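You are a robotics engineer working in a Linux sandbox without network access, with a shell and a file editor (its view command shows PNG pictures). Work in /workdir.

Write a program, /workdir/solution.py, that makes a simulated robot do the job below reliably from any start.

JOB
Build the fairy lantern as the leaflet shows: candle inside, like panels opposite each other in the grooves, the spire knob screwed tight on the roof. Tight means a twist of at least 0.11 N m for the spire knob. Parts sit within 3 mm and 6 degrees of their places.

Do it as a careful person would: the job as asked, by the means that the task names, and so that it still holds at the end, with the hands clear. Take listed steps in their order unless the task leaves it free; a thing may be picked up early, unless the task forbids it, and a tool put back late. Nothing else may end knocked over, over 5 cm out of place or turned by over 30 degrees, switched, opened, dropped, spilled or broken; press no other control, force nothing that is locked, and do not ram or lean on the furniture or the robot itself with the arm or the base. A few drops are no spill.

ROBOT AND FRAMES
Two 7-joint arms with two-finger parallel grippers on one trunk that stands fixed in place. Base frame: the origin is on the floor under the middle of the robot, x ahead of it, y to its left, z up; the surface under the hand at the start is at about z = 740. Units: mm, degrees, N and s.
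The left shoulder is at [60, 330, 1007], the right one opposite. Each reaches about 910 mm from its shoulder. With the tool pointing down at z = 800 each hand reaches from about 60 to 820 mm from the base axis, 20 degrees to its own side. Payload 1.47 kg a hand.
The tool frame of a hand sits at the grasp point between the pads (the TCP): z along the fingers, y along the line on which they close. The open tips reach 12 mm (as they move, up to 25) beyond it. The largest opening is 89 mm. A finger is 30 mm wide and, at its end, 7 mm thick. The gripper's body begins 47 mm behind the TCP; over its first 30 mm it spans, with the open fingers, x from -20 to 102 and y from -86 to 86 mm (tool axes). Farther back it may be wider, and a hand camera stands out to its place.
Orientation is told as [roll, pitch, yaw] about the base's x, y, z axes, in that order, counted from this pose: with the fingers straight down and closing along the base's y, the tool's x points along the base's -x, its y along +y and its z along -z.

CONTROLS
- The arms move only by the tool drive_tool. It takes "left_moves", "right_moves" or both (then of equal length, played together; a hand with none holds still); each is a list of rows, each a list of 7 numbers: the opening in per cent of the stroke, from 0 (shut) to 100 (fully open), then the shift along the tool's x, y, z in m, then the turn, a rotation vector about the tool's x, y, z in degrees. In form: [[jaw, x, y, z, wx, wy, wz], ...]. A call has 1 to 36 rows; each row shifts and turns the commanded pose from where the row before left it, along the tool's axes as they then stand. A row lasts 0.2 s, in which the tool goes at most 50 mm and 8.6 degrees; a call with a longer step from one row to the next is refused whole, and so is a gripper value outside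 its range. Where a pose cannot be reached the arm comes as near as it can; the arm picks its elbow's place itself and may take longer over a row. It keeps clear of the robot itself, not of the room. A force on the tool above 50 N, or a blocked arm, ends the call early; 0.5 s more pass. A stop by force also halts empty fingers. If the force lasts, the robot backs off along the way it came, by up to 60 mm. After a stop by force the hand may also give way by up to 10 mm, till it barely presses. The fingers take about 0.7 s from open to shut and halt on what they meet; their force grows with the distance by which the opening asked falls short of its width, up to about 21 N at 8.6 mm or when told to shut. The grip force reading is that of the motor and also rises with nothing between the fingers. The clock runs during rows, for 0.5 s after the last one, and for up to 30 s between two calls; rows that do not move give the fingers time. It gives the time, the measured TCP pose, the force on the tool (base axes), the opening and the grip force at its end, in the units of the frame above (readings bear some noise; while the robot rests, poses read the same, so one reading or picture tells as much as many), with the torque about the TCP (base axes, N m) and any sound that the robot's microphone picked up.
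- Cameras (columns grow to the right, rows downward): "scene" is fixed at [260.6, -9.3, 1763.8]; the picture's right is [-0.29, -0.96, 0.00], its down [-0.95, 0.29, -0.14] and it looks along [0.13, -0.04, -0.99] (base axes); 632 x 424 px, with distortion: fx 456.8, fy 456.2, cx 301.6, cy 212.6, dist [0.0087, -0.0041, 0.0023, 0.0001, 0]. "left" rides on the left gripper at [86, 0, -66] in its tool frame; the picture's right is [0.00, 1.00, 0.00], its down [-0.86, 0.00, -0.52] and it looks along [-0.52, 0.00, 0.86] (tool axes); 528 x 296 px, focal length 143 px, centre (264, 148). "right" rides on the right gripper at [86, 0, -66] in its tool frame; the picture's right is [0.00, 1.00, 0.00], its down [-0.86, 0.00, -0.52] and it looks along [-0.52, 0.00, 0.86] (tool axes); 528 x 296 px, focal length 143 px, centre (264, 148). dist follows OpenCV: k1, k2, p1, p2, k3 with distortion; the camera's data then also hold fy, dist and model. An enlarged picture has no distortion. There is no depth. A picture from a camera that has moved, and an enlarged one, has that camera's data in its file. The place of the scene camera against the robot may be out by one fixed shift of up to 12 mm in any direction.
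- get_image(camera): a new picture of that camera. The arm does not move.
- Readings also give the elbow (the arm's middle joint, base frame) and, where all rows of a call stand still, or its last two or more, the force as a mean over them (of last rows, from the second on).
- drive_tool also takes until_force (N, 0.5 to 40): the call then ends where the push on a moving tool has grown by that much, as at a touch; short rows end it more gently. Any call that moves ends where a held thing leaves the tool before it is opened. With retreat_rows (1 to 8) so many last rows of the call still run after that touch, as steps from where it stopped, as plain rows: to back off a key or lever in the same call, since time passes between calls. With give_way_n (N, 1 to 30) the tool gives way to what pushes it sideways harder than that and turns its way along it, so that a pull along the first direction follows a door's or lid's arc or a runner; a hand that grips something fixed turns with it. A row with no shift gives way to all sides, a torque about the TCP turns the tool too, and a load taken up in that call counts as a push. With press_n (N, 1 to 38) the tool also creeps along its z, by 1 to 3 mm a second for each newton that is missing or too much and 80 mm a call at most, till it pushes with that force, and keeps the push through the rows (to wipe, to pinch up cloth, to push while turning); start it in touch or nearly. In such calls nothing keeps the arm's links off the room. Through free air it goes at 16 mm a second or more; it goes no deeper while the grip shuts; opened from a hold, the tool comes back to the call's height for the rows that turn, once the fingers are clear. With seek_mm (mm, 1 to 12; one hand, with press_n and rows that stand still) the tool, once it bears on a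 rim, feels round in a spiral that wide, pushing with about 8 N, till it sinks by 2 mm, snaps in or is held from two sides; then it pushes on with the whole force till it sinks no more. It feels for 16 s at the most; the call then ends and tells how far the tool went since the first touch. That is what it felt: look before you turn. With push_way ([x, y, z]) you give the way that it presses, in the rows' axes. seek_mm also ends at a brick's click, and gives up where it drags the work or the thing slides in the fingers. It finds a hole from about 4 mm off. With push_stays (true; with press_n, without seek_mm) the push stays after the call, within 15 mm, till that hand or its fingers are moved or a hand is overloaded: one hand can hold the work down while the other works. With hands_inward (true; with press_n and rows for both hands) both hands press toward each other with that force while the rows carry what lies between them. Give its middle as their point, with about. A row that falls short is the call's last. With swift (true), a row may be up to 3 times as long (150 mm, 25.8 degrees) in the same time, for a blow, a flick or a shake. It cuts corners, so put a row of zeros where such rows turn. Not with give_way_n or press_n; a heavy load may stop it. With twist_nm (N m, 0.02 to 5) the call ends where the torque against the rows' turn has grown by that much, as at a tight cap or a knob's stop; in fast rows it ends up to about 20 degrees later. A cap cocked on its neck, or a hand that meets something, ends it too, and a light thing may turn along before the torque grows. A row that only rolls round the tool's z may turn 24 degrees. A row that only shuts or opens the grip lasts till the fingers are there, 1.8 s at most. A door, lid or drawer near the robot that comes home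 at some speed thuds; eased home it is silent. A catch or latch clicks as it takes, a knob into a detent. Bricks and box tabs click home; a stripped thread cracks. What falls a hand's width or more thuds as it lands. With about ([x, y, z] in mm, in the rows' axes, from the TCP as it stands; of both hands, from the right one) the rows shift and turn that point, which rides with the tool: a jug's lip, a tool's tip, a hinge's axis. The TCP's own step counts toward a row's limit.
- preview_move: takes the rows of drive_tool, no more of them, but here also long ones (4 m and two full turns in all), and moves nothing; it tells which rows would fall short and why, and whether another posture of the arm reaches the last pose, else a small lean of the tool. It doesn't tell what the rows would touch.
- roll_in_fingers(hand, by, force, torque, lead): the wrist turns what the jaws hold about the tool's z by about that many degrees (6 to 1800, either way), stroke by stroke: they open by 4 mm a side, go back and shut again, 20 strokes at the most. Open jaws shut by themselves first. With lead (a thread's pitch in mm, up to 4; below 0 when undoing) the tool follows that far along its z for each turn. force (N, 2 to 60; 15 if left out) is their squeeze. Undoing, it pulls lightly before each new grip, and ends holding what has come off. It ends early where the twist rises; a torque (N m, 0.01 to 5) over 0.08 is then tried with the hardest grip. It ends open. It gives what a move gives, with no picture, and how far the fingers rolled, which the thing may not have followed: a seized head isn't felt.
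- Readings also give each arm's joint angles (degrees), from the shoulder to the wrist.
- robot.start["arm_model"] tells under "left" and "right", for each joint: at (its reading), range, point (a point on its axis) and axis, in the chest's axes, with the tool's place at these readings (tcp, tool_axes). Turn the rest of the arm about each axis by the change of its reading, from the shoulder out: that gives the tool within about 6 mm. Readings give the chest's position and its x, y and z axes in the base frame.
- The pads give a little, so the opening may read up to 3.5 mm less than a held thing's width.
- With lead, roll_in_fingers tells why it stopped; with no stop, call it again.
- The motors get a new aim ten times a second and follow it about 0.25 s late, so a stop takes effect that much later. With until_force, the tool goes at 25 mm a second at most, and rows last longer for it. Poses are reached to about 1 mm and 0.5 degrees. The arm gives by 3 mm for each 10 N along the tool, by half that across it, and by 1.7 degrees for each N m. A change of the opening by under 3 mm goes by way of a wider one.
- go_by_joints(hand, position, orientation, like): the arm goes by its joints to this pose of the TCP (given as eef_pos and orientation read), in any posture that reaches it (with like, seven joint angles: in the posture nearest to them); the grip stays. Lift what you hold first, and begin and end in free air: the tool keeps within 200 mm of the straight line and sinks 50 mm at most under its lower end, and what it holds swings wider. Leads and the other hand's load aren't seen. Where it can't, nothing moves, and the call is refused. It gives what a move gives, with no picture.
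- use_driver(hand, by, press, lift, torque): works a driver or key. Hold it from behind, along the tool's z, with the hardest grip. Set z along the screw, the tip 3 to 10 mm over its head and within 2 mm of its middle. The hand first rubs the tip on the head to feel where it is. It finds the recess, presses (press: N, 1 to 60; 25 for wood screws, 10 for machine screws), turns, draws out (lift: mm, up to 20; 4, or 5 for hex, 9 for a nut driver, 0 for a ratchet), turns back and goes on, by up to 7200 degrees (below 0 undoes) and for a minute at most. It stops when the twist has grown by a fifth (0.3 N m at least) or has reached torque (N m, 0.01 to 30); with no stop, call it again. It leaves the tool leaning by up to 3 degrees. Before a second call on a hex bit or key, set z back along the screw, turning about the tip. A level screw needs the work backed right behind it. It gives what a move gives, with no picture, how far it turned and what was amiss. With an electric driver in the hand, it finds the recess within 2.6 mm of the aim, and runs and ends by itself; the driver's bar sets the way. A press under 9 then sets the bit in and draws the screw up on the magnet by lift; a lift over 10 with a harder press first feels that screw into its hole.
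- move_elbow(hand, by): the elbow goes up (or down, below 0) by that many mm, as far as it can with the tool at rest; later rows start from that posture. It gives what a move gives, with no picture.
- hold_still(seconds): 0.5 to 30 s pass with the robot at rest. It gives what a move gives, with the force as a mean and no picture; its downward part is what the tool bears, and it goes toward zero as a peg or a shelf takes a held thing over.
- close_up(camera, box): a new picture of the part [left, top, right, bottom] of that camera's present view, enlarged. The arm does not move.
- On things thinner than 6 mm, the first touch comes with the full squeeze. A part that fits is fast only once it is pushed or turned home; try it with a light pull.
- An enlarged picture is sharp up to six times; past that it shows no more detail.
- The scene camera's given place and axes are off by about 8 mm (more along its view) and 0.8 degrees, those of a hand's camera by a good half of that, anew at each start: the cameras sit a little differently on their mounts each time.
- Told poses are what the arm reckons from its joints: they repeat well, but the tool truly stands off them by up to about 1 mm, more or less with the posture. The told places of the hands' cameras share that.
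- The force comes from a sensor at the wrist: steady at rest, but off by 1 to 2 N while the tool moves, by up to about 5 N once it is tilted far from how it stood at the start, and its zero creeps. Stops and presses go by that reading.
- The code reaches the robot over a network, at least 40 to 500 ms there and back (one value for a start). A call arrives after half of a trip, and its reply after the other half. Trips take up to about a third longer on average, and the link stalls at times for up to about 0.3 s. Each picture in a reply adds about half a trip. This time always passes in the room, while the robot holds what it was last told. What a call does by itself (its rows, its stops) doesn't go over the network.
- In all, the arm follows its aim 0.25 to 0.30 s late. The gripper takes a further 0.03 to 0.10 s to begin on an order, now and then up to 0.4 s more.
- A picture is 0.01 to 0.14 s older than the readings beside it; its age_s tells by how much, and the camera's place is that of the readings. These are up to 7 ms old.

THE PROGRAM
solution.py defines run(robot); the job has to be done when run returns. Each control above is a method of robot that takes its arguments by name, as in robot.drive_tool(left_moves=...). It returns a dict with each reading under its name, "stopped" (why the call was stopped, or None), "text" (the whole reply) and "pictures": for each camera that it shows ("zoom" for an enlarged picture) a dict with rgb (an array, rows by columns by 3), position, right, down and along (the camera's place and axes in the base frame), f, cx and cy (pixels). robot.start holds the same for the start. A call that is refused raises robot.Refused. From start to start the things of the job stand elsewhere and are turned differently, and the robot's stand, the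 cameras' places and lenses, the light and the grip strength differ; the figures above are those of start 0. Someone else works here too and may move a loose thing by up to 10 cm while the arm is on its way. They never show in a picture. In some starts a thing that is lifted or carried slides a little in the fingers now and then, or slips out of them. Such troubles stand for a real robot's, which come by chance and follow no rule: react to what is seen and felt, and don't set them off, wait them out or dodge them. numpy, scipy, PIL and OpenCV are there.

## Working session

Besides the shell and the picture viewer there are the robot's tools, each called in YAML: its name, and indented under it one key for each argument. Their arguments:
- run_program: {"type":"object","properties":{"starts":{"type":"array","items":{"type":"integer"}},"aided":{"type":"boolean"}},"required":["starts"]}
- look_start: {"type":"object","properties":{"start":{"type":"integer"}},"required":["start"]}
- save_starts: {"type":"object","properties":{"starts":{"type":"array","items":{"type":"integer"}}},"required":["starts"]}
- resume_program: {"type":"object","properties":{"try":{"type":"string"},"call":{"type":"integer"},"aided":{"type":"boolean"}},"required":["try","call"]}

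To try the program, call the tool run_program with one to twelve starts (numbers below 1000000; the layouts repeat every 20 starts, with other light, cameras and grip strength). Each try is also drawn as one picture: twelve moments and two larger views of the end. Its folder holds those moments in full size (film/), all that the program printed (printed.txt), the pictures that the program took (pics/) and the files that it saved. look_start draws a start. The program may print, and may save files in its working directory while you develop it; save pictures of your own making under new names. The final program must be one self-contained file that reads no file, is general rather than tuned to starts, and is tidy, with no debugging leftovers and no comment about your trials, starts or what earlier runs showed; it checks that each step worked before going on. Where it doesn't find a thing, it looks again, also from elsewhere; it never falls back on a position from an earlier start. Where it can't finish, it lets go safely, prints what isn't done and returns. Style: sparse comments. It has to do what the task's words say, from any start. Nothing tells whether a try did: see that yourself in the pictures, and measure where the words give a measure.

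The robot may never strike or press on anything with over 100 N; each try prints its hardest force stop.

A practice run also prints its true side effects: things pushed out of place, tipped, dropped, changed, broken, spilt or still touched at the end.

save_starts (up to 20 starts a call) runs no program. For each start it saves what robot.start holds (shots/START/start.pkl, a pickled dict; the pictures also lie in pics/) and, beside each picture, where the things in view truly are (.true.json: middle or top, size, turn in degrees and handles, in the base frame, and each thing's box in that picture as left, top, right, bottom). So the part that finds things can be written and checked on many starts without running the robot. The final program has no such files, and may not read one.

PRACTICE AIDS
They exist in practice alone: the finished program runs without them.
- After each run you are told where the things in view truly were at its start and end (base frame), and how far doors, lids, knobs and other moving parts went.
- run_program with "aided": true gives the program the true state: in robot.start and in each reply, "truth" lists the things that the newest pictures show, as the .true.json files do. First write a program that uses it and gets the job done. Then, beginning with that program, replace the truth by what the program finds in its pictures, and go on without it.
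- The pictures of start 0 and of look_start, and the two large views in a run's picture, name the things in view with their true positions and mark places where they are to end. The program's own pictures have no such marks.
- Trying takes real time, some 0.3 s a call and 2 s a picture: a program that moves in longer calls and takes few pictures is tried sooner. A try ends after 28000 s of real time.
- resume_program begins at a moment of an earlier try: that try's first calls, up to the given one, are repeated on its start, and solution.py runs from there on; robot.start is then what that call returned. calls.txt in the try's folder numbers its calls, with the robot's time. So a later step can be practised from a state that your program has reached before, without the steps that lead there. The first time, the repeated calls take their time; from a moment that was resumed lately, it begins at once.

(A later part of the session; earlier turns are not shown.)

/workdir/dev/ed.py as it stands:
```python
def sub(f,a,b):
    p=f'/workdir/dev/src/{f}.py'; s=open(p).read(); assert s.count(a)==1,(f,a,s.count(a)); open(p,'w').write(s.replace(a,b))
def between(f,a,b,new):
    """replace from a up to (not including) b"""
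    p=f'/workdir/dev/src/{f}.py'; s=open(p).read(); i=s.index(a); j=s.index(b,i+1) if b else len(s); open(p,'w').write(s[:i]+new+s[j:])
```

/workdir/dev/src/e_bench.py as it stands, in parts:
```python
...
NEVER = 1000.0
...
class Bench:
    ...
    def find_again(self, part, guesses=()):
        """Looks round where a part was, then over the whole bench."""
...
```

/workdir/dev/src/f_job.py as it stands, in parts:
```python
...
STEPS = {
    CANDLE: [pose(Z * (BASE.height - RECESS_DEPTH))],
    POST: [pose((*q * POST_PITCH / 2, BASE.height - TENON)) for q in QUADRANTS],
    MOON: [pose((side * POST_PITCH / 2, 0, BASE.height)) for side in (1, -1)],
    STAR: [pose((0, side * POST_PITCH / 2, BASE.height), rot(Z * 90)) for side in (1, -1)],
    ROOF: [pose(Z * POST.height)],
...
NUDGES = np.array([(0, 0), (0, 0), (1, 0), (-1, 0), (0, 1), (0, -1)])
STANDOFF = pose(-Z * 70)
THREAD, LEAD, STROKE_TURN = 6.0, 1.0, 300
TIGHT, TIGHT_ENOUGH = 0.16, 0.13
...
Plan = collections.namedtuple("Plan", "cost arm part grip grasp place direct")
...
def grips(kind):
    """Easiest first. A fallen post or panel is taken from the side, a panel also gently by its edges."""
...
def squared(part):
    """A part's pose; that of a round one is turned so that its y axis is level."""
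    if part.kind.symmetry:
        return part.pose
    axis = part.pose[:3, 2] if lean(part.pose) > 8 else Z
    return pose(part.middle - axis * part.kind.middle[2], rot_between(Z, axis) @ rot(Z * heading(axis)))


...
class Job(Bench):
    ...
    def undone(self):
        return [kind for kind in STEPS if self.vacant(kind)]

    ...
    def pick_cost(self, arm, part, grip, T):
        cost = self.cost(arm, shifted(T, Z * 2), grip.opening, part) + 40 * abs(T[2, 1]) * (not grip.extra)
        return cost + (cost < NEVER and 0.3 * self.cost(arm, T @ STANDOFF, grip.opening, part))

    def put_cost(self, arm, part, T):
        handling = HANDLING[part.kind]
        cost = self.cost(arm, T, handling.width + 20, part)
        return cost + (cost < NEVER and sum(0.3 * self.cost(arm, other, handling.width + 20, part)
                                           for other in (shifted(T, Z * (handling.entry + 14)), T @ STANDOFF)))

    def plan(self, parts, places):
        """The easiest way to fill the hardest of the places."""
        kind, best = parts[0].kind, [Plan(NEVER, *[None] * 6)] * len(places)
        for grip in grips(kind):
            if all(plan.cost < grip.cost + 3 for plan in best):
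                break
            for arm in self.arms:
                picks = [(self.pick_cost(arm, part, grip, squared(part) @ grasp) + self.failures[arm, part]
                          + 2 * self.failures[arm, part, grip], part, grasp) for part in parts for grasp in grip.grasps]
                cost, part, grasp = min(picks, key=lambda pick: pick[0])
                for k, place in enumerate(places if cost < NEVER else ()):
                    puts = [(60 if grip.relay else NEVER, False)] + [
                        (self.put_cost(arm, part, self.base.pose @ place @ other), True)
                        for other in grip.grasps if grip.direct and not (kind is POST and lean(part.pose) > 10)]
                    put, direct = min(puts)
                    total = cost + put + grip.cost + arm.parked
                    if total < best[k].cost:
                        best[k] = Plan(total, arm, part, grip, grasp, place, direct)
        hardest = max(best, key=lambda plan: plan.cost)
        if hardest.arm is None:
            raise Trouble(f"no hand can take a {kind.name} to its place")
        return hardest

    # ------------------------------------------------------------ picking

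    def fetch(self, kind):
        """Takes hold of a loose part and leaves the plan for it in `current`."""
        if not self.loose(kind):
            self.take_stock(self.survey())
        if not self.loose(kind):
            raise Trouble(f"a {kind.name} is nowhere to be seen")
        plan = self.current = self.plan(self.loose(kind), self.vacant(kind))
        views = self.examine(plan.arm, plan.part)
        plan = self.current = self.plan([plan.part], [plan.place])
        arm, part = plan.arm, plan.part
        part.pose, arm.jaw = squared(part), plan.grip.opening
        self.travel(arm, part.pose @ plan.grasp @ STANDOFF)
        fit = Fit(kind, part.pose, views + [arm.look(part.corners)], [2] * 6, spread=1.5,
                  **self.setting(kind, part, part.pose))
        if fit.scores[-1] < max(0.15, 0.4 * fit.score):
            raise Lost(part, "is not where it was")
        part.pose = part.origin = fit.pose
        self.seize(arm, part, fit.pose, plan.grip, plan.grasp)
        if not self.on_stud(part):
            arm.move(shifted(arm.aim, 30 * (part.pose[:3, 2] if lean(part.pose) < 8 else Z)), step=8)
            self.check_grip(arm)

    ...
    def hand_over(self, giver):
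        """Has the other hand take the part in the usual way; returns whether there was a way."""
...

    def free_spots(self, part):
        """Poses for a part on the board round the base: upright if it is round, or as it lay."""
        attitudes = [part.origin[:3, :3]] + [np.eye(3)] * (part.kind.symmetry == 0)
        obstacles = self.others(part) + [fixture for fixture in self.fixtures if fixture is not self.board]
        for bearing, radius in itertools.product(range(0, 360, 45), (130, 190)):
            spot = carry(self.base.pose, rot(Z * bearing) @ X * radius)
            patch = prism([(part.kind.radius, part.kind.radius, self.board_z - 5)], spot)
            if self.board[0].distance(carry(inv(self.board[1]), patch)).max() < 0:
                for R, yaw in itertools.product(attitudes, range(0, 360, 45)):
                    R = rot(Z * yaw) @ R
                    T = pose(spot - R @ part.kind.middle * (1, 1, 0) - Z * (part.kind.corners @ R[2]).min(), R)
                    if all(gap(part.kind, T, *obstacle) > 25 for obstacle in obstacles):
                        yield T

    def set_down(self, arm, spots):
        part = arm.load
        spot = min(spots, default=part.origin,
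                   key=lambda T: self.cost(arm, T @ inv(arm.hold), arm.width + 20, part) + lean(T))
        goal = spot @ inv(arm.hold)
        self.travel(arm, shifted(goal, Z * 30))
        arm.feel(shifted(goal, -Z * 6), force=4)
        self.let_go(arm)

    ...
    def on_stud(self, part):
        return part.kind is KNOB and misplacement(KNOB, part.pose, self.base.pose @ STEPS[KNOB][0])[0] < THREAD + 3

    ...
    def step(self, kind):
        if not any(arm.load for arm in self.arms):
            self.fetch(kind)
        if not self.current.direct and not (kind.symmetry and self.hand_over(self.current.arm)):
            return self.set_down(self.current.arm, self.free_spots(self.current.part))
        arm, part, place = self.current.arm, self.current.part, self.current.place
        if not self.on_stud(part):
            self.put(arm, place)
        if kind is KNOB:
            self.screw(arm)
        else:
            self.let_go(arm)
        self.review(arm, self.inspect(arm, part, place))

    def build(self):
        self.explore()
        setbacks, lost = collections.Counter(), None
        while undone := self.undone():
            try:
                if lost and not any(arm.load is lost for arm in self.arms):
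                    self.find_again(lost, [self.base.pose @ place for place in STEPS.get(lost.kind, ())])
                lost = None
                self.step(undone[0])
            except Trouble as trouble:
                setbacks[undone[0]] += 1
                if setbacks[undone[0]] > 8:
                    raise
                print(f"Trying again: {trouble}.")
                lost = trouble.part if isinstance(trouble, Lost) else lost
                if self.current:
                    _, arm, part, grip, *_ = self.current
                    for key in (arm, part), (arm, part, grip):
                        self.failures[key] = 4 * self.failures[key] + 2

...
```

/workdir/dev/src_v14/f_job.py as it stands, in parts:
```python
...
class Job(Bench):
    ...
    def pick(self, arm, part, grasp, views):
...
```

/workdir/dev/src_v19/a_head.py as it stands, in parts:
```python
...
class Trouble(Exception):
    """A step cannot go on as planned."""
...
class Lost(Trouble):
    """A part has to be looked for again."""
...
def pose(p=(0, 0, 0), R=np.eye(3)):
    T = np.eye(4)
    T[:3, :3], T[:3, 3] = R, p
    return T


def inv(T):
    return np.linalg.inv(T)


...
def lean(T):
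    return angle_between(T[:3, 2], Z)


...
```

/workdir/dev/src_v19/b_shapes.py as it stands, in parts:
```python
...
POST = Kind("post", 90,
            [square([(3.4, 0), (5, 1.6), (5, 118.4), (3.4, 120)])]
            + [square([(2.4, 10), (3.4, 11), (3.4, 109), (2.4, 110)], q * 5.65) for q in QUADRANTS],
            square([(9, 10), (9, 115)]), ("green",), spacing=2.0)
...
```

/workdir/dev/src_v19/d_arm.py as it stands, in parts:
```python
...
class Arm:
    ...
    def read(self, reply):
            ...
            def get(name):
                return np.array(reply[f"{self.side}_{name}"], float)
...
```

```bash
cd /workdir; cat dev/src/c_vision.py; cat dev/src/z_debug.py dev/src/z_drop.py dev/src/z_resume.py dev/src/z_cont.py dev/off2.py dev/ed.py dev/summ.py dev/lg.sh
```

```text
# ---------------------------------------------------------------- vision

# Middle and spread of log(red / green) and log(blue / green), with the board as neutral.
COLOURS = {
    "green": (-0.02, -0.48, 0.045, 0.12),
    "purple": (0.39, 0.45, 0.10, 0.18),
    "amber": (0.32, -0.82, 0.06, 0.16),
    "tile": (0.35, -0.24, 0.04, 0.06),
    "cream": (0.10, -0.18, 0.025, 0.045),
    "brown": (0.20, -0.13, 0.035, 0.04),
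    "wood": (0.21, -0.31, 0.03, 0.055),
    "grey": (0.01, -0.01, 0.03, 0.05),
}
LOOKALIKES = {POST: (POST, ROOF), MOON: (MOON,), STAR: (STAR, KNOB), KNOB: (STAR,)}


def sample(image, pixels):
    flat = pixels.reshape(-1, 2).astype(np.float32)
    grid = np.resize(flat, (len(flat) // 1024 + 1, 1024, 2))
    values = cv2.remap(image, grid, None, cv2.INTER_LINEAR, borderMode=cv2.BORDER_REPLICATE)
    return values.reshape(-1, *image.shape[2:])[:len(flat)].reshape(*pixels.shape[:-1], *image.shape[2:])


class View:
    """A hand camera's picture, placed by the tool's pose and the arm's present calibration."""

    def __init__(self, arm, picture):
        self.arm, self.tool, self.fingers = arm, arm.tool, fingers(round(arm.opening))
        self.f, self.centre = picture["f"], np.array([picture["cx"], picture["cy"]]) - 0.5
        self.rgb = cv2.GaussianBlur(picture["rgb"].astype(np.float32), (0, 0), 0.7)
        self.size = np.array(self.rgb.shape[1::-1])
        self.maps = {}

    @property
    def pose(self):
        return self.tool @ self.arm.mount

    def project(self, points):
        seen = carry(inv(self.pose), points)
        return seen[..., :2] / np.maximum(seen[..., 2:], 1) * self.f + self.centre

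    def shows(self, points, others=()):
        """Whether the points are in the picture and hidden neither by the fingers nor by the others."""
        pixels = self.project(points)
        clear = ((pixels > 3) & (pixels < self.size - 4)).all(-1)
        for shape, T in [(self.fingers, self.tool), *others]:
            clear[clear] = ~shape.blocks(carry(inv(T), self.pose[:3, 3]), carry(inv(T), points[clear]))
        return clear

    def chroma(self):
        logs = np.log(self.rgb * self.arm.balance.astype(np.float32) + 5)
        return logs[..., 0] - logs[..., 1], logs[..., 2] - logs[..., 1]

    def map(self, colours):
        """For each pixel, how likely it has one of the colours."""
        key = colours, tuple(self.arm.balance)
        if key not in self.maps:
            u, v = self.chroma()
            likes = {name: (1 + (((u - a) / da) ** 2 + ((v - b) / db) ** 2) / 6) ** -4
                     for name, (a, b, da, db) in COLOURS.items()}
            likes["cream"] *= np.clip((self.rgb[..., 0] - 45) / 40, 0, 1) ** 2
            likes["glare"] = 5 * np.clip((self.rgb[..., 0] - 238) / 12, 0, 1) * np.clip((u - v - 0.03) / 0.04, 0, 1)
            self.maps[key] = sum(likes[name] for name in colours) / (sum(likes.values()) + 0.003)
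        return self.maps[key]

    def signs(self, kind):
        """For each pixel, how much it looks like the kind. A post is told from the base by its dark grooves."""
        if kind is not POST:
            return self.map(kind.main_colours)
        size = 1 + 2 * int(np.ceil(3.5 * self.f / (self.pose[2, 3] - TABLE_Z)))
        closed = cv2.morphologyEx(self.rgb[..., 1], cv2.MORPH_CLOSE, np.ones((size, size)))
        dark = cv2.dilate((closed - self.rgb[..., 1]) / (closed + 8), np.ones((size, size)))
        return self.map(kind.main_colours) * np.clip(dark / 0.3 - 0.2, 0, 1)


class Edges:
    """A part's expected edges in a view, with the picture's edges found across each of them."""

    def __init__(self, kind, T, view, spread, others, sunk):
        eye = carry(inv(T), view.pose[:3, 3])
        sight, across, faces = kind.edges_from(eye)
        keep = (faces == 1) | ((faces == 2) & kind.is_crease & (kind.is_mark | (spread < 1.5)))
        keep &= kind.point[:, 2] >= sunk
        near = kind.point + 0.1 * across - 0.6 * sight
        keep[keep] = ~kind.blocks(eye, near[keep])
        keep[keep] = view.shows(carry(T, near[keep]), others)
        point, across, sight = kind.point[keep], across[keep], sight[keep]
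        self.view, self.point, self.across = view, carry(T, point), across @ T[:3, :3].T
        self.outer = ~kind.blocks(eye, point + across + 300 * sight) | kind.is_mark[keep]
        pixel = view.project(self.point)
        way = view.project(self.point + 0.1 * self.across) * 10 - pixel * 10
        scale = norm(way)[:, None]
        self.length = kind.length[keep] * norm(np.cross(kind.tangent[keep], sight))
        self.weight = self.length * np.where(self.outer, 1, 0.3) / (8 + 20 / scale[:, 0] ** 2)
        self.spread = np.maximum(spread, 0.7 / scale)
        step = np.maximum(self.spread / 3.5, 0.6 / scale)
        offsets = np.arange(-12, 13) * step

        def along(image, at):
            return sample(image, pixel[:, None] + at[..., None] * way[:, None])

        profile = along(view.rgb, offsets)
        slope = norm(profile[:, 2:] - profile[:, :-2])
        before, here, after = slope[:, :-2], slope[:, 1:-1], slope[:, 2:]
        peak = (here > before) & (here >= after)
        self.offset = offsets[:, 2:-2] + step * peak * (after - before) / np.maximum(
            2 * (2 * here - before - after), 1e-6)
        contrast = here / (norm(profile[:, 2:-2]) + 40) * np.maximum(1, 1 / (step * scale))
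        gap = np.maximum(1.2 * step, 2 / scale)
        inside = along(view.map(kind.colours), self.offset - gap)
        outside = along(view.map(kind.colours), self.offset + gap) * ~kind.is_mark[keep, None]
        self.merit = (peak * contrast ** 2 / (contrast ** 2 + 0.08 ** 2) * (0.03 + inside)
                      * (1 - 0.8 * outside * self.outer[:, None]))

    def match(self, moved):
        """How sure each sample is of an edge, and that edge's offset, once the samples have moved so far."""
        share = self.merit * np.exp(-0.5 * ((self.offset - moved[:, None]) / self.spread) ** 2)
        total = share.sum(1)
        return total / (total + 0.1), (share * self.offset).sum(1) / (total + 1e-9)

    def slopes(self, frame):
        """How the samples move across their edges with a shift and a turn along the frame's axes."""
        arm, across = carry(inv(frame), self.point), self.across @ frame[:3, :3]
        return np.c_[across, np.radians(np.cross(arm, across))]


class Fit:
    """Fits a part's pose to the edges in some views.

    The pose may leave the guess by about `freedom` (mm and degrees, along the frame's axes); the search
    begins `begin` away from it. The lowest `sunk` mm of the part are taken as hidden. `riders` are the kinds
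    and places of parts that move with it. With `calibrate`, the camera's mount is fitted too. `score` is the
    share of the outline that was found, `seen` its length.
    """

    def __init__(self, kind, guess, views, freedom, frame=None, others=(), sunk=0.0, riders=(),
                 begin=np.zeros(6), spread=5.0, calibrate=False):
        frame = guess @ pose(kind.middle) if frame is None else frame
        stiffness = np.r_[freedom, [5, 5, 5, 0.35, 0.35, 0.35] if calibrate else [1e-4] * 6] ** -2.0
        stiffness[5] *= 1 if kind.symmetry else 1e6
        state, mount = np.r_[begin, np.zeros(6)], views[0].arm.mount

        def placed():
            return frame @ pose(state[:3], rot(state[3:6])) @ inv(frame) @ guess

        for spread in np.geomspace(spread, 0.35, 2 + round(2 * np.log(spread / 0.35))):
            group = [(kind, placed())] + [(rider, placed() @ place) for rider, place in riders]
            found = [Edges(*member, view, spread, [*others, *group[:k], *group[k + 1:]], sunk)
                     for view in views for k, member in enumerate(group)]
            slopes = [np.c_[e.slopes(frame @ pose(state[:3])), -e.slopes(e.view.pose)] for e in found]
            change = np.zeros(12)
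            for _ in range(5):
                matrix, vector = np.diag(stiffness), -stiffness * state
                for edges, J in zip(found, slopes):
                    sure, offset = edges.match(J @ change)
                    weighted = J.T * (sure * edges.weight / max(1, spread) ** 2)
                    matrix, vector = matrix + weighted @ J, vector + weighted @ offset
                change = np.linalg.solve(matrix, vector)
            turn = rotvec(rot(change[3:6]) @ rot(state[3:6]))
            state += change
            state[3:6] = turn
            if calibrate:
                views[0].arm.mount = mount @ pose(state[6:9], rot(state[9:]))
        self.guess, self.pose, self.moved = guess, placed(), state[:6]
        matched, outline = [], []
        for edges, J in zip(found, slopes):
            edges.spread = np.maximum(edges.spread, 0.6)
            matched.append(edges.match(J @ change)[0] @ (edges.length * edges.outer))
            outline.append(edges.length @ edges.outer)
        matched, outline = np.reshape([matched, outline], (2, len(views), -1)).sum(2)
        self.scores, self.seen = matched / (outline + 3), sum(outline)
        self.score = sum(matched) / (self.seen + 15)


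KICKS = np.array([(1, 0, 0, 0, 1, 1), (0, 1, 0, -1, 0, -1), (0, 0, 1, 1, -1, 0)])


def best_fit(kind, guesses, views, freedom, **options):
    """The best fit from several guesses, shaken to get off edges that only look right."""
    best = max((Fit(kind, guess, views, freedom, **options) for guess in guesses), key=lambda fit: fit.score)
    options["spread"] = 1.4
    for kick in np.r_[KICKS, -KICKS] * np.minimum(freedom, 2.0):
        trial = Fit(kind, best.guess, views, freedom, begin=best.moved + kick, **options)
        if trial.score > best.score + 0.01:
            best = trial
    return best


def search(kind, views, rests, region, known):
    """Likely poses of a part, best first, by the contrast of its colours across its rough outline.

    Each rest is a pose that the part may have, wherever it is in the region (x0, x1, y0, y1).
    Known parts that look alike are blanked out.
    """
    step = np.clip(kind.rough.radius / 8, 3.5, 8)
    grid = np.mgrid[region[0]:region[1]:step, region[2]:region[3]:step].reshape(2, -1).T
    maps = [view.signs(kind).copy() for view in views]
    for (other, T), (view, colour) in itertools.product(known, zip(views, maps)):
        if other in LOOKALIKES.get(kind, ()) and view.shows(carry(T, other.corners)).any():
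            cv2.fillConvexPoly(colour, cv2.convexHull(view.project(carry(T, other.corners)).round().astype(np.int32)), 0)
    nearby = [cv2.dilate(cv2.blur(m, (3, 3)), np.ones((int(2 * step),) * 2)) for m in maps]
    ranked = []
    for rest in rests:
        middles = np.c_[grid, np.full(len(grid), carry(rest, kind.rough.middle)[2])]
        shown = np.array([view.shows(middles) for view in views])
        hits = np.array([sample(m, view.project(middles)) for m, view in zip(nearby, views)])
        likely = (hits * shown).sum(0) > 0.45 * shown.sum(0)
        origins, shown = middles[likely] - rest[:3, :3] @ kind.rough.middle, shown[:, likely]
        total = np.zeros(len(origins))
        for view, colour, here in zip(views, maps, shown):
            if here.any():
                eyes = (view.pose[:3, 3] - origins[here]) @ rest[:3, :3]
                sight, across, faces = kind.rough.edges_from(eyes[:, None])
                length = (faces == 1) * kind.rough.length * np.sqrt(1.001 - dot(sight, kind.rough.tangent) ** 2)
                which, edge = np.nonzero(length)
                point = origins[here][which] + kind.rough.point[edge] @ rest[:3, :3].T
                gap = 0.8 * step * across[which, edge] @ rest[:3, :3].T
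                contrast = sample(colour, view.project(point - gap)) - sample(colour, view.project(point + gap))
                total[here] += np.bincount(which, contrast * length[which, edge]) / length.sum(1)
        total /= shown.sum(0) + 0.5
        ranked += [(total[i], pose(origins[i], rest[:3, :3])) for i in np.argsort(-total)[:150] if total[i] > 0.08]
    return apart(sorted(ranked, key=lambda entry: -entry[0]), kind, 22)


def apart(ranked, kind, distance):
    """The (score, pose) pairs that are not within that distance of an earlier one."""
    kept = []
    for score, T in ranked:
        if all(norm(carry(T, kind.middle) - carry(other, kind.middle)) > distance for _, other in kept):
            kept.append((score, T))
    return kept


# ================================================================ DEBUG TAIL
import pickle, time, traceback, sys
np.set_printoptions(precision=1, suppress=True, linewidth=200)
LOG = []; DATA = []; STATE = dict(t=0, calls=0, truth=[], tag='', job=None)
def log(*a):
    LOG.append(f"[{STATE['calls']:3d} {STATE['t']:5.0f}] " + ' '.join(str(x) for x in a))
class Spy:
    def __init__(s, r): s._r = r; s.start = r.start; s.Refused = r.Refused
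    def __getattr__(s, name):
        f = getattr(s._r, name)
        def g(**k):
            STATE['calls'] += 1
            try: r = f(**k)
            except s._r.Refused as e:
                log('REFUSED', name, str(e)[:300]); raise
            STATE['t'] = r.get('t', STATE['t'])
            if r.get('truth') is not None and r.get('pictures'): STATE['truth'] = r['truth']
            if r.get('stopped') and not any(w in r['stopped'] for w in ('as much as was asked', 'it sank and bears', 'torque grew')): log('STOP', name, r['stopped'][:200])
            snd = [l for l in r['text'].split('\n') if 'sound' in l.lower() or 'heard' in l.lower()]
            if snd: log('SOUND', snd)
            return r
        return g
_vi = View.__init__
def _init(s, arm, pic):
    _vi(s, arm, pic); s.idx = len(DATA); s.truth = STATE['truth']
    j = STATE['job']; j.others()
    DATA.append(dict(side=arm.side, tool=arm.tool, pic={k: pic[k] for k in ('f', 'cx', 'cy')} | dict(png=cv2.imencode('.png', pic['rgb'])[1]), opening=arm.opening, tag=STATE['tag'],
                     mount=arm.mount.copy(), balance=arm.balance.copy(), truth=STATE['truth'], hold=arm.hold if arm.load else None,
                     parts=[(p.kind.name, p.pose.copy(), p.place is not None, p is arm.load) for p in j.parts]))
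View.__init__ = _init
def vs_truth(kind, T):
    c = carry(T, kind.middle); best = None
    for t in STATE['truth'] or []:
        if kind.name.split()[0] in t['name'] and 'centre' in t:
            d = c - t['centre']
            if best is None or norm(d) < norm(best[0]): best = (d, t)
    return '' if best is None else f"| est-true {best[0]} tilt {best[1]['tilt']} yaw {best[1]['yaw']}"
def desc(kind, T): return f"{carry(T, kind.middle)} lean {lean(T):.1f} yaw {heading(T[:3, 0]):.1f} {vs_truth(kind, T)}"
def tooldesc(a): return f"{a.side} tcp {a.tool[:3, 3]} yaw {yaw_and_tip(a.tool)[0]:.0f} tip {yaw_and_tip(a.tool)[1][:2]} w {a.opening} F {a.force} Mz {a.moment[2]} J {a.joints.round().astype(int)}"
def wrap_method(cls, name, after=None, tag=False):
    f = getattr(cls, name)
    def g(s, *a, **k):
        old = STATE['tag']
        if tag: STATE['tag'] = name
        c0 = time.process_time()
        try: r = f(s, *a, **k)
        except Trouble as e:
            if not getattr(e, 'logged', 0): log('TROUBLE in', name, ':', e); e.logged = 1
            raise
        finally: STATE['tag'] = old
        if after:
            m = after(s, r, *a, **k)
            if m: log(name, m, f'cpu {time.process_time() - c0:.1f}' if time.process_time() - c0 > 3 else '')
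        return r
    setattr(cls, name, g)
def fitlog(f, kind, views):
    log('   fit', kind.name, 'views', [v.idx for v in views], 'sc', f'{f.score:.2f}', np.round(f.scores * 100).astype(int), f'seen {f.seen:.0f} moved', f.moved, desc(kind, f.pose))
DEPTH = [0]
_fi = Fit.__init__
def _finit(s, kind, guess, views, *a, **k):
    _fi(s, kind, guess, views, *a, **k)
    if not DEPTH[0] and not (k.get('frame') is not None) and STATE['tag'] != 'review': fitlog(s, kind, views)
Fit.__init__ = _finit
_bf = best_fit
def best_fit(kind, guesses, views, *a, **k):
    DEPTH[0] += 1
    try: f = _bf(kind, guesses, views, *a, **k)
    finally: DEPTH[0] -= 1
    if len(views) < 5 and STATE['tag'] not in ('take_stock', 'review', 'find_again'): fitlog(f, kind, views)
    return f
wrap_method(Job, 'plan', lambda s, p, *a: f"{p.part.kind.name} cost {p.cost:.1f} {p.arm.side} at {p.part.middle} pitch {round(angle_between(p.grasp[:3, 2], -Z) * (1 if p.grasp[2, 0] > -1e-6 else -1))} w {p.grip.width:.0f}{'' if p.direct else ' relay'} -> {p.place[:3, 3]}")
wrap_method(Job, 'take_stock', lambda s, r, *a: ''.join(f"\n      {p.kind.name} {p.middle} lean {lean(p.pose):.0f}" for p in s.parts), True)
wrap_method(Job, 'calibrate', lambda s, r, arm, *a: f"{arm.side} {(inv(MOUNT) @ arm.mount)[:3, 3]} {rotvec(inv(MOUNT) @ arm.mount)} bal {arm.balance.round(2).tolist()}", True)
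wrap_method(Job, 'seize', lambda s, r, arm, *a: tooldesc(arm), True)
wrap_method(Job, 'fetch', None, True)
wrap_method(Job, 'hand_over', lambda s, r, arm: 'done', True)
wrap_method(Job, 'put', lambda s, r, arm, place: f"dz {(arm.tool @ arm.hold)[2, 3] - (s.base.pose @ place)[2, 3]:.1f} " + tooldesc(arm), True)
wrap_method(Job, 'inspect', lambda s, r, arm, part, place: 'ok', True)
wrap_method(Job, 'find_again', lambda s, r, part, *a: desc(part.kind, part.pose), True)
for n in ('review', 'examine', 'survey', 'screw', 'set_down', 'cross'): wrap_method(Job, n, None, n != 'cross')
wrap_method(Job, 'track_load', lambda s, r, arm, *a, **k: f'slid {arm.load.pose[2, 3] - (arm.tool @ arm.hold)[2, 3]:.1f} ' + desc(arm.load.kind, arm.tool @ arm.hold))
wrap_method(Job, 'twist', lambda s, r, arm: f'{r:.2f} ' + tooldesc(arm))
_mv = Arm.move
def _move(s, *goals, **k):
    r = _mv(s, *goals, **k)
    if not r and s.off(goals[-1]) > 8: log('MISSED', goals[-1][:3, 3], f'yaw {yaw_and_tip(goals[-1])[0]:.0f}', tooldesc(s))
    return r
Arm.move = _move
_dr = Arm.drive
def _drive(s, rows, **o):
    r = _dr(s, rows, **o)
    if (o and STATE['tag'] != 'seize') or (o and r): log('   drive', len(rows), {k: v for k, v in o.items() if k != 'push_way'}, 'STOPPED' if r else '', tooldesc(s))
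    return r
Arm.drive = _drive
_ji = Job.__init__
def _jinit(s, robot): STATE['job'] = s; _ji(s, robot)
Job.__init__ = _jinit
_run = run
def run(robot):
    try: _run(Spy(robot))
    except Exception:
        log(traceback.format_exc()); print(traceback.format_exc()[-700:])
    print(f"t {STATE['t']:.0f} calls {STATE['calls']} cpu {time.process_time():.0f}")
    open('log.txt', 'w').write('\n'.join(LOG) + '\n')
    pickle.dump(DATA, open('views.pkl', 'wb'))


# ================================================================ FORCED DROPS (development only)
import random
DROP = dict(armed=False, rng=None, plan=None, count=collections.Counter())
WHICH = lambda rng: {('post', rng.randint(1, 4)), (rng.choice(['moon panel', 'star panel']), rng.randint(1, 2)), (rng.choice(['candle', 'roof', 'spire knob']), 1)}
_put = Job.put
def _put2(s, arm, place):
    if DROP['rng'] is None:
        DROP['rng'] = random.Random(int(abs(arm.mount).sum() * 1e6)); DROP['plan'] = WHICH(DROP['rng']); log('NOTE plan', DROP['plan'])
    n = arm.load.kind.name; DROP['count'][n] += 1
    DROP['armed'] = (n, DROP['count'][n]) in DROP['plan']
    return _put(s, arm, place)
Job.put = _put2
_dr2 = Arm.drive
def _drive2(s, rows, **o):
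    if s.load and DROP['armed'] and len(rows) > 5 and not o:
        DROP['armed'] = False; k = DROP['rng'].randrange(0, len(rows) - 3)
        _dr2(s, rows[:k] + [[min(100, (s.width + 14) / STROKE * 100)] + r[1:] for r in rows[k:k + 3]] + [s.row()] * 3)
        s.aim = s.tool; log('NOTE forced drop', s.load.kind.name, f'row {k} of {len(rows)}', (s.tool @ s.hold)[:3, 3]); return 'dropped'
    return _dr2(s, rows, **o)
Arm.drive = _drive2


# ================================================================ RESUME HELPERS
BYNAME = {k.name: k for k in (BASE, POST, MOON, STAR, CANDLE, KNOB, ROOF)}
def restore(robot, run_name, idx):
    """A Job as it stood at view idx of an earlier run."""
    first = pickle.load(open(f"/workdir/shots/{int(run_name.split('start')[1]) % 20}/start.pkl", 'rb'))
    robot.start = dict(first, **{k: v for k, v in robot.start.items() if k != 'pictures'})
    D = pickle.load(open(f'/workdir/runs/{run_name}/views.pkl', 'rb')); J = Job(robot); d = D[idx]
    J.parts = [Part(BYNAME[n], T) for n, T, placed, held in d['parts']]; J.base = J.parts[0]; J.board_z = 751.0
    for arm in J.arms:
        last = [v for v in D[:idx + 1] if v['side'] == arm.side][-1]; arm.mount, arm.balance = last['mount'], last['balance']
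        arm.parked = arm.off(J.parking(arm)) < 20
    for p, (n, T, placed, held) in zip(J.parts, d['parts']):
        if placed: p.place = min(STEPS[p.kind], key=lambda q: norm((J.base.pose @ q)[:3, 3] - T[:3, 3]))
        if held:
            arm = J.arms[d['side'] == 'right']; arm.load, arm.hold, arm.width, arm.jaw = p, d['hold'], arm.opening, 0
    V = []
    for v in D[:6]:
        arm = J.arms[v['side'] == 'right']; keep = arm.tool, arm.opening; arm.tool, arm.opening = v['tool'], v['opening']
        w = View.__new__(View); _vi(w, arm, dict(v['pic'], rgb=cv2.imdecode(v['pic']['png'], 1))); V.append(w); arm.tool, arm.opening = keep
    J.board = find_board(V, J.base.pose); J.fixtures.append(J.board)
    keep = J.parts; J.parts = [Part(BYNAME[n], T) for n, T, _, _ in D[min(i for i, v in enumerate(D) if len(v['parts']) > 3)]['parts']]
    J.fixtures += J.racks(); J.parts = keep
    return J

def _run(robot):
    name, idx = open('/workdir/dev/cont.txt').read().split()
    J = restore(robot, name, int(idx)); J.explore = lambda: None
    try: J.build(); print('The lantern is built.')
    except (Trouble, robot.Refused) as t: print('Stopped', t)
    J.finish()
"""offline helpers for job runs"""
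import pickle,sys,time,json,glob
for f in ('a_head','b_shapes','c_vision','d_arm','e_bench','f_job'):
    exec(compile(open(f'/workdir/dev/src/{f}.py').read(),f,'exec'))
np.set_printoptions(precision=1,suppress=True,linewidth=170)
BYNAME={k.name:k for k in (BASE,POST,MOON,STAR,CANDLE,KNOB,ROOF)}
class FA: pass
def views(run):
    V=[]
    for i,v in enumerate(pickle.load(open(f'/workdir/runs/{run}/views.pkl','rb'))):
        a=FA(); a.side=v['side']; a.tool=v['tool']; a.opening=v['opening']; a.mount=v['mount']; a.balance=v['balance']; a.hold=v['hold']
        pic=dict(v['pic']); pic['rgb']=cv2.imdecode(pic['png'],1)
        w=View(a,pic); w.tag=v['tag']; w.raw=pic['rgb']; w.truth=v['truth'] or []; w.idx=i
        w.parts=[(BYNAME[n],T,placed,held) for n,T,placed,held in v['parts']]; V.append(w)
    return V
def truth_of(view,kind,near):
    c=[t for t in view.truth if kind.name.split()[0] in t['name'] and 'centre' in t]
    return min(c,key=lambda t:norm(np.array(t['centre'])-near)) if c else None
def overlay(view,items,s=2,crop=True,others=(),sunk=0):
    im=cv2.resize(view.raw,None,fx=s,fy=s,interpolation=cv2.INTER_CUBIC); P=[]
    for kind,T in items:
        e=Edges(kind,T,view,0.6,[o for o in others if o[1] is not T],sunk); sure,_=e.match(np.zeros(len(e.point)))
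        for p,o,q in zip((view.project(e.point)+.5)*s-.5,e.outer,sure):
            c=((0,255,255) if o else (60,120,255)) if q>.5 else ((255,0,0) if o else (255,0,255))
            cv2.circle(im,(int(round(p[0]*16)),int(round(p[1]*16))),10,c,-1,cv2.LINE_AA,4); P.append(p)
    if crop and P:
        P=np.array(P); a=np.maximum(P.min(0)-25,0).astype(int); b=(P.max(0)+25).astype(int); im=im[a[1]:b[1],a[0]:b[0]]
    return im
def sheet(ims,out='/tmp/m1.png',width=1600):
    rows=[[]];x=0
    for i in ims:
        if x+i.shape[1]>width and rows[-1]: rows.append([]);x=0
        rows[-1].append(i);x+=i.shape[1]+2
    H=sum(max(i.shape[0] for i in r)+2 for r in rows); W=max(sum(i.shape[1]+2 for i in r) for r in rows)
    M=np.zeros((H,W,3),np.uint8);y=0
    for r in rows:
        x=0
        for i in r: M[y:y+i.shape[0],x:x+i.shape[1]]=i; x+=i.shape[1]+2
        y+=max(i.shape[0] for i in r)+2
    cv2.imwrite(out,M[...,::-1])
class FakeRobot:
    def __init__(s,n=0): s.start=pickle.load(open(f'/workdir/shots/{n}/start.pkl','rb'))
def job_from(run, idx=-1):
    V=views(run); n=int(run.split('start')[1])%20; J=Job(FakeRobot(n))
    J.parts=[Part(k,T) for k,T,placed,held in V[idx].parts]; J.base=J.parts[0]; J.board_z=J.base.pose[2,3]
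    for v in V[:6]:
        w=[u for u in V if u.arm.side==v.arm.side][-1]; v.arm.mount=w.arm.mount; v.arm.balance=w.arm.balance
    J.board=find_board(V[:6],J.base.pose); J.fixtures.append(J.board)
    for p,(k,T,pl,h) in zip(J.parts,V[idx].parts):
        if pl: p.place=min(STEPS[k],key=lambda q:norm((J.base.pose@q)[:3,3]-T[:3,3]))
    first=[v for v in V if len(v.parts)>3]
    if first:
        keep=J.parts; J.parts=[Part(k,T) for k,T,pl,h in first[0].parts]; J.fixtures+=J.racks(); J.parts=keep
    return J,V
def sub(f,a,b):
    p=f'/workdir/dev/src/{f}.py'; s=open(p).read(); assert s.count(a)==1,(f,a,s.count(a)); open(p,'w').write(s.replace(a,b))
def between(f,a,b,new):
    """replace from a up to (not including) b"""
    p=f'/workdir/dev/src/{f}.py'; s=open(p).read(); i=s.index(a); j=s.index(b,i+1) if b else len(s); open(p,'w').write(s[:i]+new+s[j:])
import sys,re,glob
for d in sys.argv[1:]:
  for run in sorted(glob.glob(f'/workdir/runs/{d}*')):
    L=open(run+'/log.txt').read().split('\n'); print('==',run.split('/')[-1], open(run+'/printed.txt').read().strip().split('\n')[-2:][0][:100]); line=''
    for l in L:
        t=l[12:] if l.startswith('[') else l
        if re.match(r'(TROUBLE|STOP|REFUSED|MISSED|Traceback|find_again|NOTE|hand_over)',t) or 'Error' in l or ('SOUND' in t and 'thud' not in t): 
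            if line: print('  ',line); line=''
            print('  ',re.sub(r' +',' ',l)[:190])
        elif t.startswith('plan'):
            m=re.match(r'plan (.*) cost (\S+) (\w+) at .* pitch (-?\d+)',t); plan=f"{m[1][:4]}/{m[3][0]}{'/p'+m[4] if m[4]!='0' else ''}{'/c%.0f'%float(m[2]) if float(m[2])>40 else ''}"; n=0; slid=''
            if 'relay' in t and 'relay' not in line[-8:]: line+=f' {plan} relay'
        elif "until_force" in t and t.strip().startswith("drive"): n+=1
        elif "press_n" in t: plan+="+p"
        elif t.startswith('track_load') and float(t.split()[2])>2: slid+=f" sl{float(t.split()[2]):.0f}"
        elif t.startswith('put'):
            dz=float(t.split()[2]); line+=f" {plan}{' x%d'%n if n>1 else ''}{slid}{' dz%.0f'%dz if abs(dz)>1.5 else ''};"
    print('  ',line, L[-2][:12])
# usage: lg.sh run from to
awk -v a=$2 -v b=$3 '{n=substr($0,2,3)+0} /^\[/ && n>=a && n<=b' /workdir/runs/$1/log.txt | sed -e 's/  */ /g; s/\[ /[/g; s/ \]/]/g; s/ J \[.*//; s/ Mz [-0-9.]*//; s/views //; s/est-true/e/; s/{.until_force.: /{/; s/seen [0-9]* //; s/ panel//; s/\. / /g; s/\.\]/]/g' | cut -c1-${4:-170}
```

```bash
cd /workdir; cp -r dev/src dev/src_v21; cat > /tmp/e1.py <<'EOF'
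exec(open('/workdir/dev/ed.py').read())
between('f_job', '    def plan(self, parts, places):', '    # ------------------------------------------------------------ picking', '''    def relay_cost(self, arm, part, grip):
        """What a better grip costs: a round part is stood up on the board, any other is handed over."""
        spots = () if part.kind.symmetry else self.free_spots(part, [np.eye(3)])
        stand_up = min((self.put_cost(arm, part, T @ grip.grasps[0]) for T in spots), default=0)
        return RELAY + min(stand_up, 150) + self.failures[part]

    def plan(self, parts, places):
        """The easiest way to fill the hardest of the places."""
        kind, best = parts[0].kind, [Plan(NEVER, *[None] * 6)] * len(places)
        for grip, arm in itertools.product(grips(kind), self.arms):
            if all(plan.cost < grip.cost + 3 for plan in best):
                break
            picks = [(self.pick_cost(arm, part, grip, squared(part) @ grasp) + self.failures[arm, part]
                      + 2 * self.failures[arm, part, grip], part, grasp) for part in parts for grasp in grip.grasps]
            cost, part, grasp = min(picks, key=lambda pick: pick[0])
            cost += grip.cost + arm.parked
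            for k, place in enumerate(places):
                direct = relay = NEVER
                if cost < best[k].cost and grip.direct and not (kind is POST and lean(part.pose) > 10):
                    direct = cost + min(self.put_cost(arm, part, self.base.pose @ place @ other) for other in grip.grasps)
                if cost + RELAY < min(direct, best[k].cost) and grip.relay:
                    relay = cost + self.relay_cost(arm, part, grip)
                if min(direct, relay) < best[k].cost:
                    best[k] = Plan(min(direct, relay), arm, part, grip, grasp, place, direct <= relay)
        hardest = max(best, key=lambda plan: plan.cost)
        if hardest.arm is None:
            raise Lost(parts[0], "lies where no hand can take it")
        return hardest

''')
sub('f_job', 'STANDOFF = pose(-Z * 70)\n', 'STANDOFF, RELAY = pose(-Z * 70), 60\n')
sub('f_job', '''    def free_spots(self, part):
        """Poses for a part on the board round the base: upright if it is round, or as it lay."""
        attitudes = [part.origin[:3, :3]] + [np.eye(3)] * (part.kind.symmetry == 0)
''', '''    def free_spots(self, part, attitudes):
        """Poses for a part on the board round the base."""
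''')
sub('f_job', '''        spot = min(spots, default=part.origin,
                   key=lambda T: self.cost(arm, T @ inv(arm.hold), arm.width + 20, part) + lean(T))
''', '''        spot = min(spots, default=part.origin, key=lambda T: self.put_cost(arm, part, T @ inv(arm.hold)) + 2 * lean(T))
''')
between('f_job', '        if not self.current.direct and not (kind.symmetry', '        if not self.on_stud(part):\n            self.put', '''        _, arm, part, _, _, place, direct = self.current
        if not direct and not (kind.symmetry and self.hand_over(arm)):
            self.failures[part] += RELAY
            attitudes = [part.origin[:3, :3]] + [np.eye(3)] * (kind.symmetry == 0)
            return self.set_down(arm, self.free_spots(part, attitudes))
        arm = self.current.arm
''')
between('f_job', '        setbacks, lost = collections.Counter(), None', '                print(f"Trying again', '''        tries, lost = collections.Counter(), None
        while undone := self.undone():
            kind = undone[0]
            tries[kind] += 1
            if tries[kind] > len(STEPS[kind]) + 10:
                raise Trouble(f"a {kind.name} cannot be built in")
            try:
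                if lost and not any(arm.load is lost for arm in self.arms):
                    self.find_again(lost, [self.base.pose @ place for place in STEPS.get(lost.kind, ())])
                lost = None
                self.step(kind)
            except Trouble as trouble:
''')
EOF
python3 /tmp/e1.py; grep -n "plan \|find_again" runs/020*/log.txt | grep -i "knob" | head -8 | cut -c1-200; ls runs | tail -12; grep -n "fit spire" runs/020*/log.txt | head -12 | cut -c1-220
```

```text
60:[113   884] plan spire knob cost 23.2 right at [ 474.2 -331.9  769.1] pitch 0 w 27 -> [  0.   0. 180.] 
62:[118   898] plan spire knob cost 20.9 right at [ 474.6 -333.   770.4] pitch 0 w 27 -> [  0.   0. 180.] 
69:[133   928] plan spire knob cost 116.5 left at [ 489.9 -198.1  760.3] pitch -110 w 27 relay -> [  0.   0. 180.] 
71:[141   962] plan spire knob cost 117.8 left at [ 489.8 -198.5  760.6] pitch -110 w 27 relay -> [  0.   0. 180.] 
75:[151   988] plan spire knob cost 114.5 right at [ 444.3 -204.9  760.4] pitch -110 w 27 relay -> [  0.   0. 180.] 
77:[158  1003] plan spire knob cost 113.5 right at [ 441.3 -199.5  759.9] pitch -110 w 27 relay -> [  0.   0. 180.] 
81:[168  1024] plan spire knob cost 113.4 right at [ 445.2 -204.9  759.9] pitch -110 w 27 relay -> [  0.   0. 180.] 
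83:[172  1032] plan spire knob cost 112.5 right at [ 445.2 -205.   760.3] pitch -110 w 27 relay -> [  0.   0. 180.] 
016_start312
016_start316
017_start316
018_start316
019_start400
019_start401
019_start403
019_start405
019_start408
019_start411
020_start400
021_start405
61:[118   898]    fit spire knob views [31, 32] sc 0.74 [76 78] seen 207 moved [ 0.4 -1.2  1.3  3.8 -2.2 -0. ] [ 474.6 -333.   770.4] lean 0.2 yaw 0.0 | est-true [-0.4  0.   0.4] tilt 0 yaw -38.0
63:[120   903]    fit spire knob views [31, 32, 33] sc 0.75 [76 78 73] seen 306 moved [ 0.  -0.1 -0.  -0.  -0.1 -0. ] [ 474.7 -333.1  770.4] lean 0.1 yaw -0.0 | est-true [-0.3 -0.1  0.4] tilt 0 yaw -38.0
70:[141   962]    fit spire knob views [37, 38] sc 0.76 [77 81] seen 243 moved [-0.  -0.1 -0.4 -2.5  3.5 -0. ] [ 489.8 -198.5  760.6] lean 117.7 yaw -48.2 | est-true [-0.2  0.5 -0.4] tilt 118 yaw -30.0
72:[143   967]    fit spire knob views [37, 38, 39] sc 0.78 [77 81 80] seen 357 moved [ 0.1 -0.2  0.  -0.2  0.  -0. ] [ 489.9 -198.5  760.5] lean 117.7 yaw -118.8 | est-true [-0.1  0.5 -0.5] tilt 118 yaw -30.0
76:[158  1003]    fit spire knob views [40, 41] sc 0.77 [81 79] seen 240 moved [ -0.2  -6.1   1.4 -17.    1.1  -0.1] [ 441.3 -199.5  759.9] lean 117.4 yaw 16.3 | est-true [-0.7 -0.5 -0.1] tilt 117 yaw 101.0
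78:[160  1007]    fit spire knob views [40, 41, 42] sc 0.76 [80 79 73] seen 351 moved [-0.1 -0.1 -0.1 -0.  -0.1 -0. ] [ 441.3 -199.4  760. ] lean 117.3 yaw 35.7 | est-true [-0.7 -0.4  0. ] tilt 117 yaw 101.0
82:[172  1032]    fit spire knob views [43, 44] sc 0.77 [80 80] seen 239 moved [-0.3  0.1 -0.2 -0.1 -0.3 -0. ] [ 445.2 -205.   760.3] lean 117.0 yaw 35.7 | est-true [-0.8  0.   0.3] tilt 117 yaw 101.0
84:[174  1036]    fit spire knob views [43, 44, 45] sc 0.76 [79 80 73] seen 354 moved [ 0.  -0.1 -0.   0.   0.   0. ] [ 445.2 -204.9  760.2] lean 117.0 yaw 36.0 | est-true [-0.8  0.1  0.2] tilt 117 yaw 101.0
88:[186  1062]    fit spire knob views [46, 47] sc 0.77 [80 80] seen 238 moved [ 0.2  0.1  0.4  0.2 -0.1  0. ] [ 444.8 -205.1  760. ] lean 116.9 yaw 35.9 | est-true [-0.2 -0.1  0. ] tilt 117 yaw 101.0
90:[188  1066]    fit spire knob views [46, 47, 48] sc 0.77 [80 80 75] seen 353 moved [0.  0.  0.1 0.1 0.  0. ] [ 444.8 -205.2  760. ] lean 117.0 yaw 36.2 | est-true [-0.2 -0.2 -0. ] tilt 117 yaw 101.0
94:[200  1091]    fit spire knob views [49, 50] sc 0.77 [80 80] seen 238 moved [-0.3  0.6  0.2 -0.   0.1  0. ] [ 445.2 -205.3  760.1] lean 117.1 yaw 36.2 | est-true [-0.8 -0.3  0.1] tilt 117 yaw 101.0
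96:[202  1095]    fit spire knob views [49, 50, 51] sc 0.77 [79 80 74] seen 351 moved [-0.  -0.1 -0.   0.1 -0.   0. ] [ 445.1 -205.2  760.2] lean 117.0 yaw 36.2 | est-true [-0.9 -0.2  0.2] tilt 117 yaw 101.0
```

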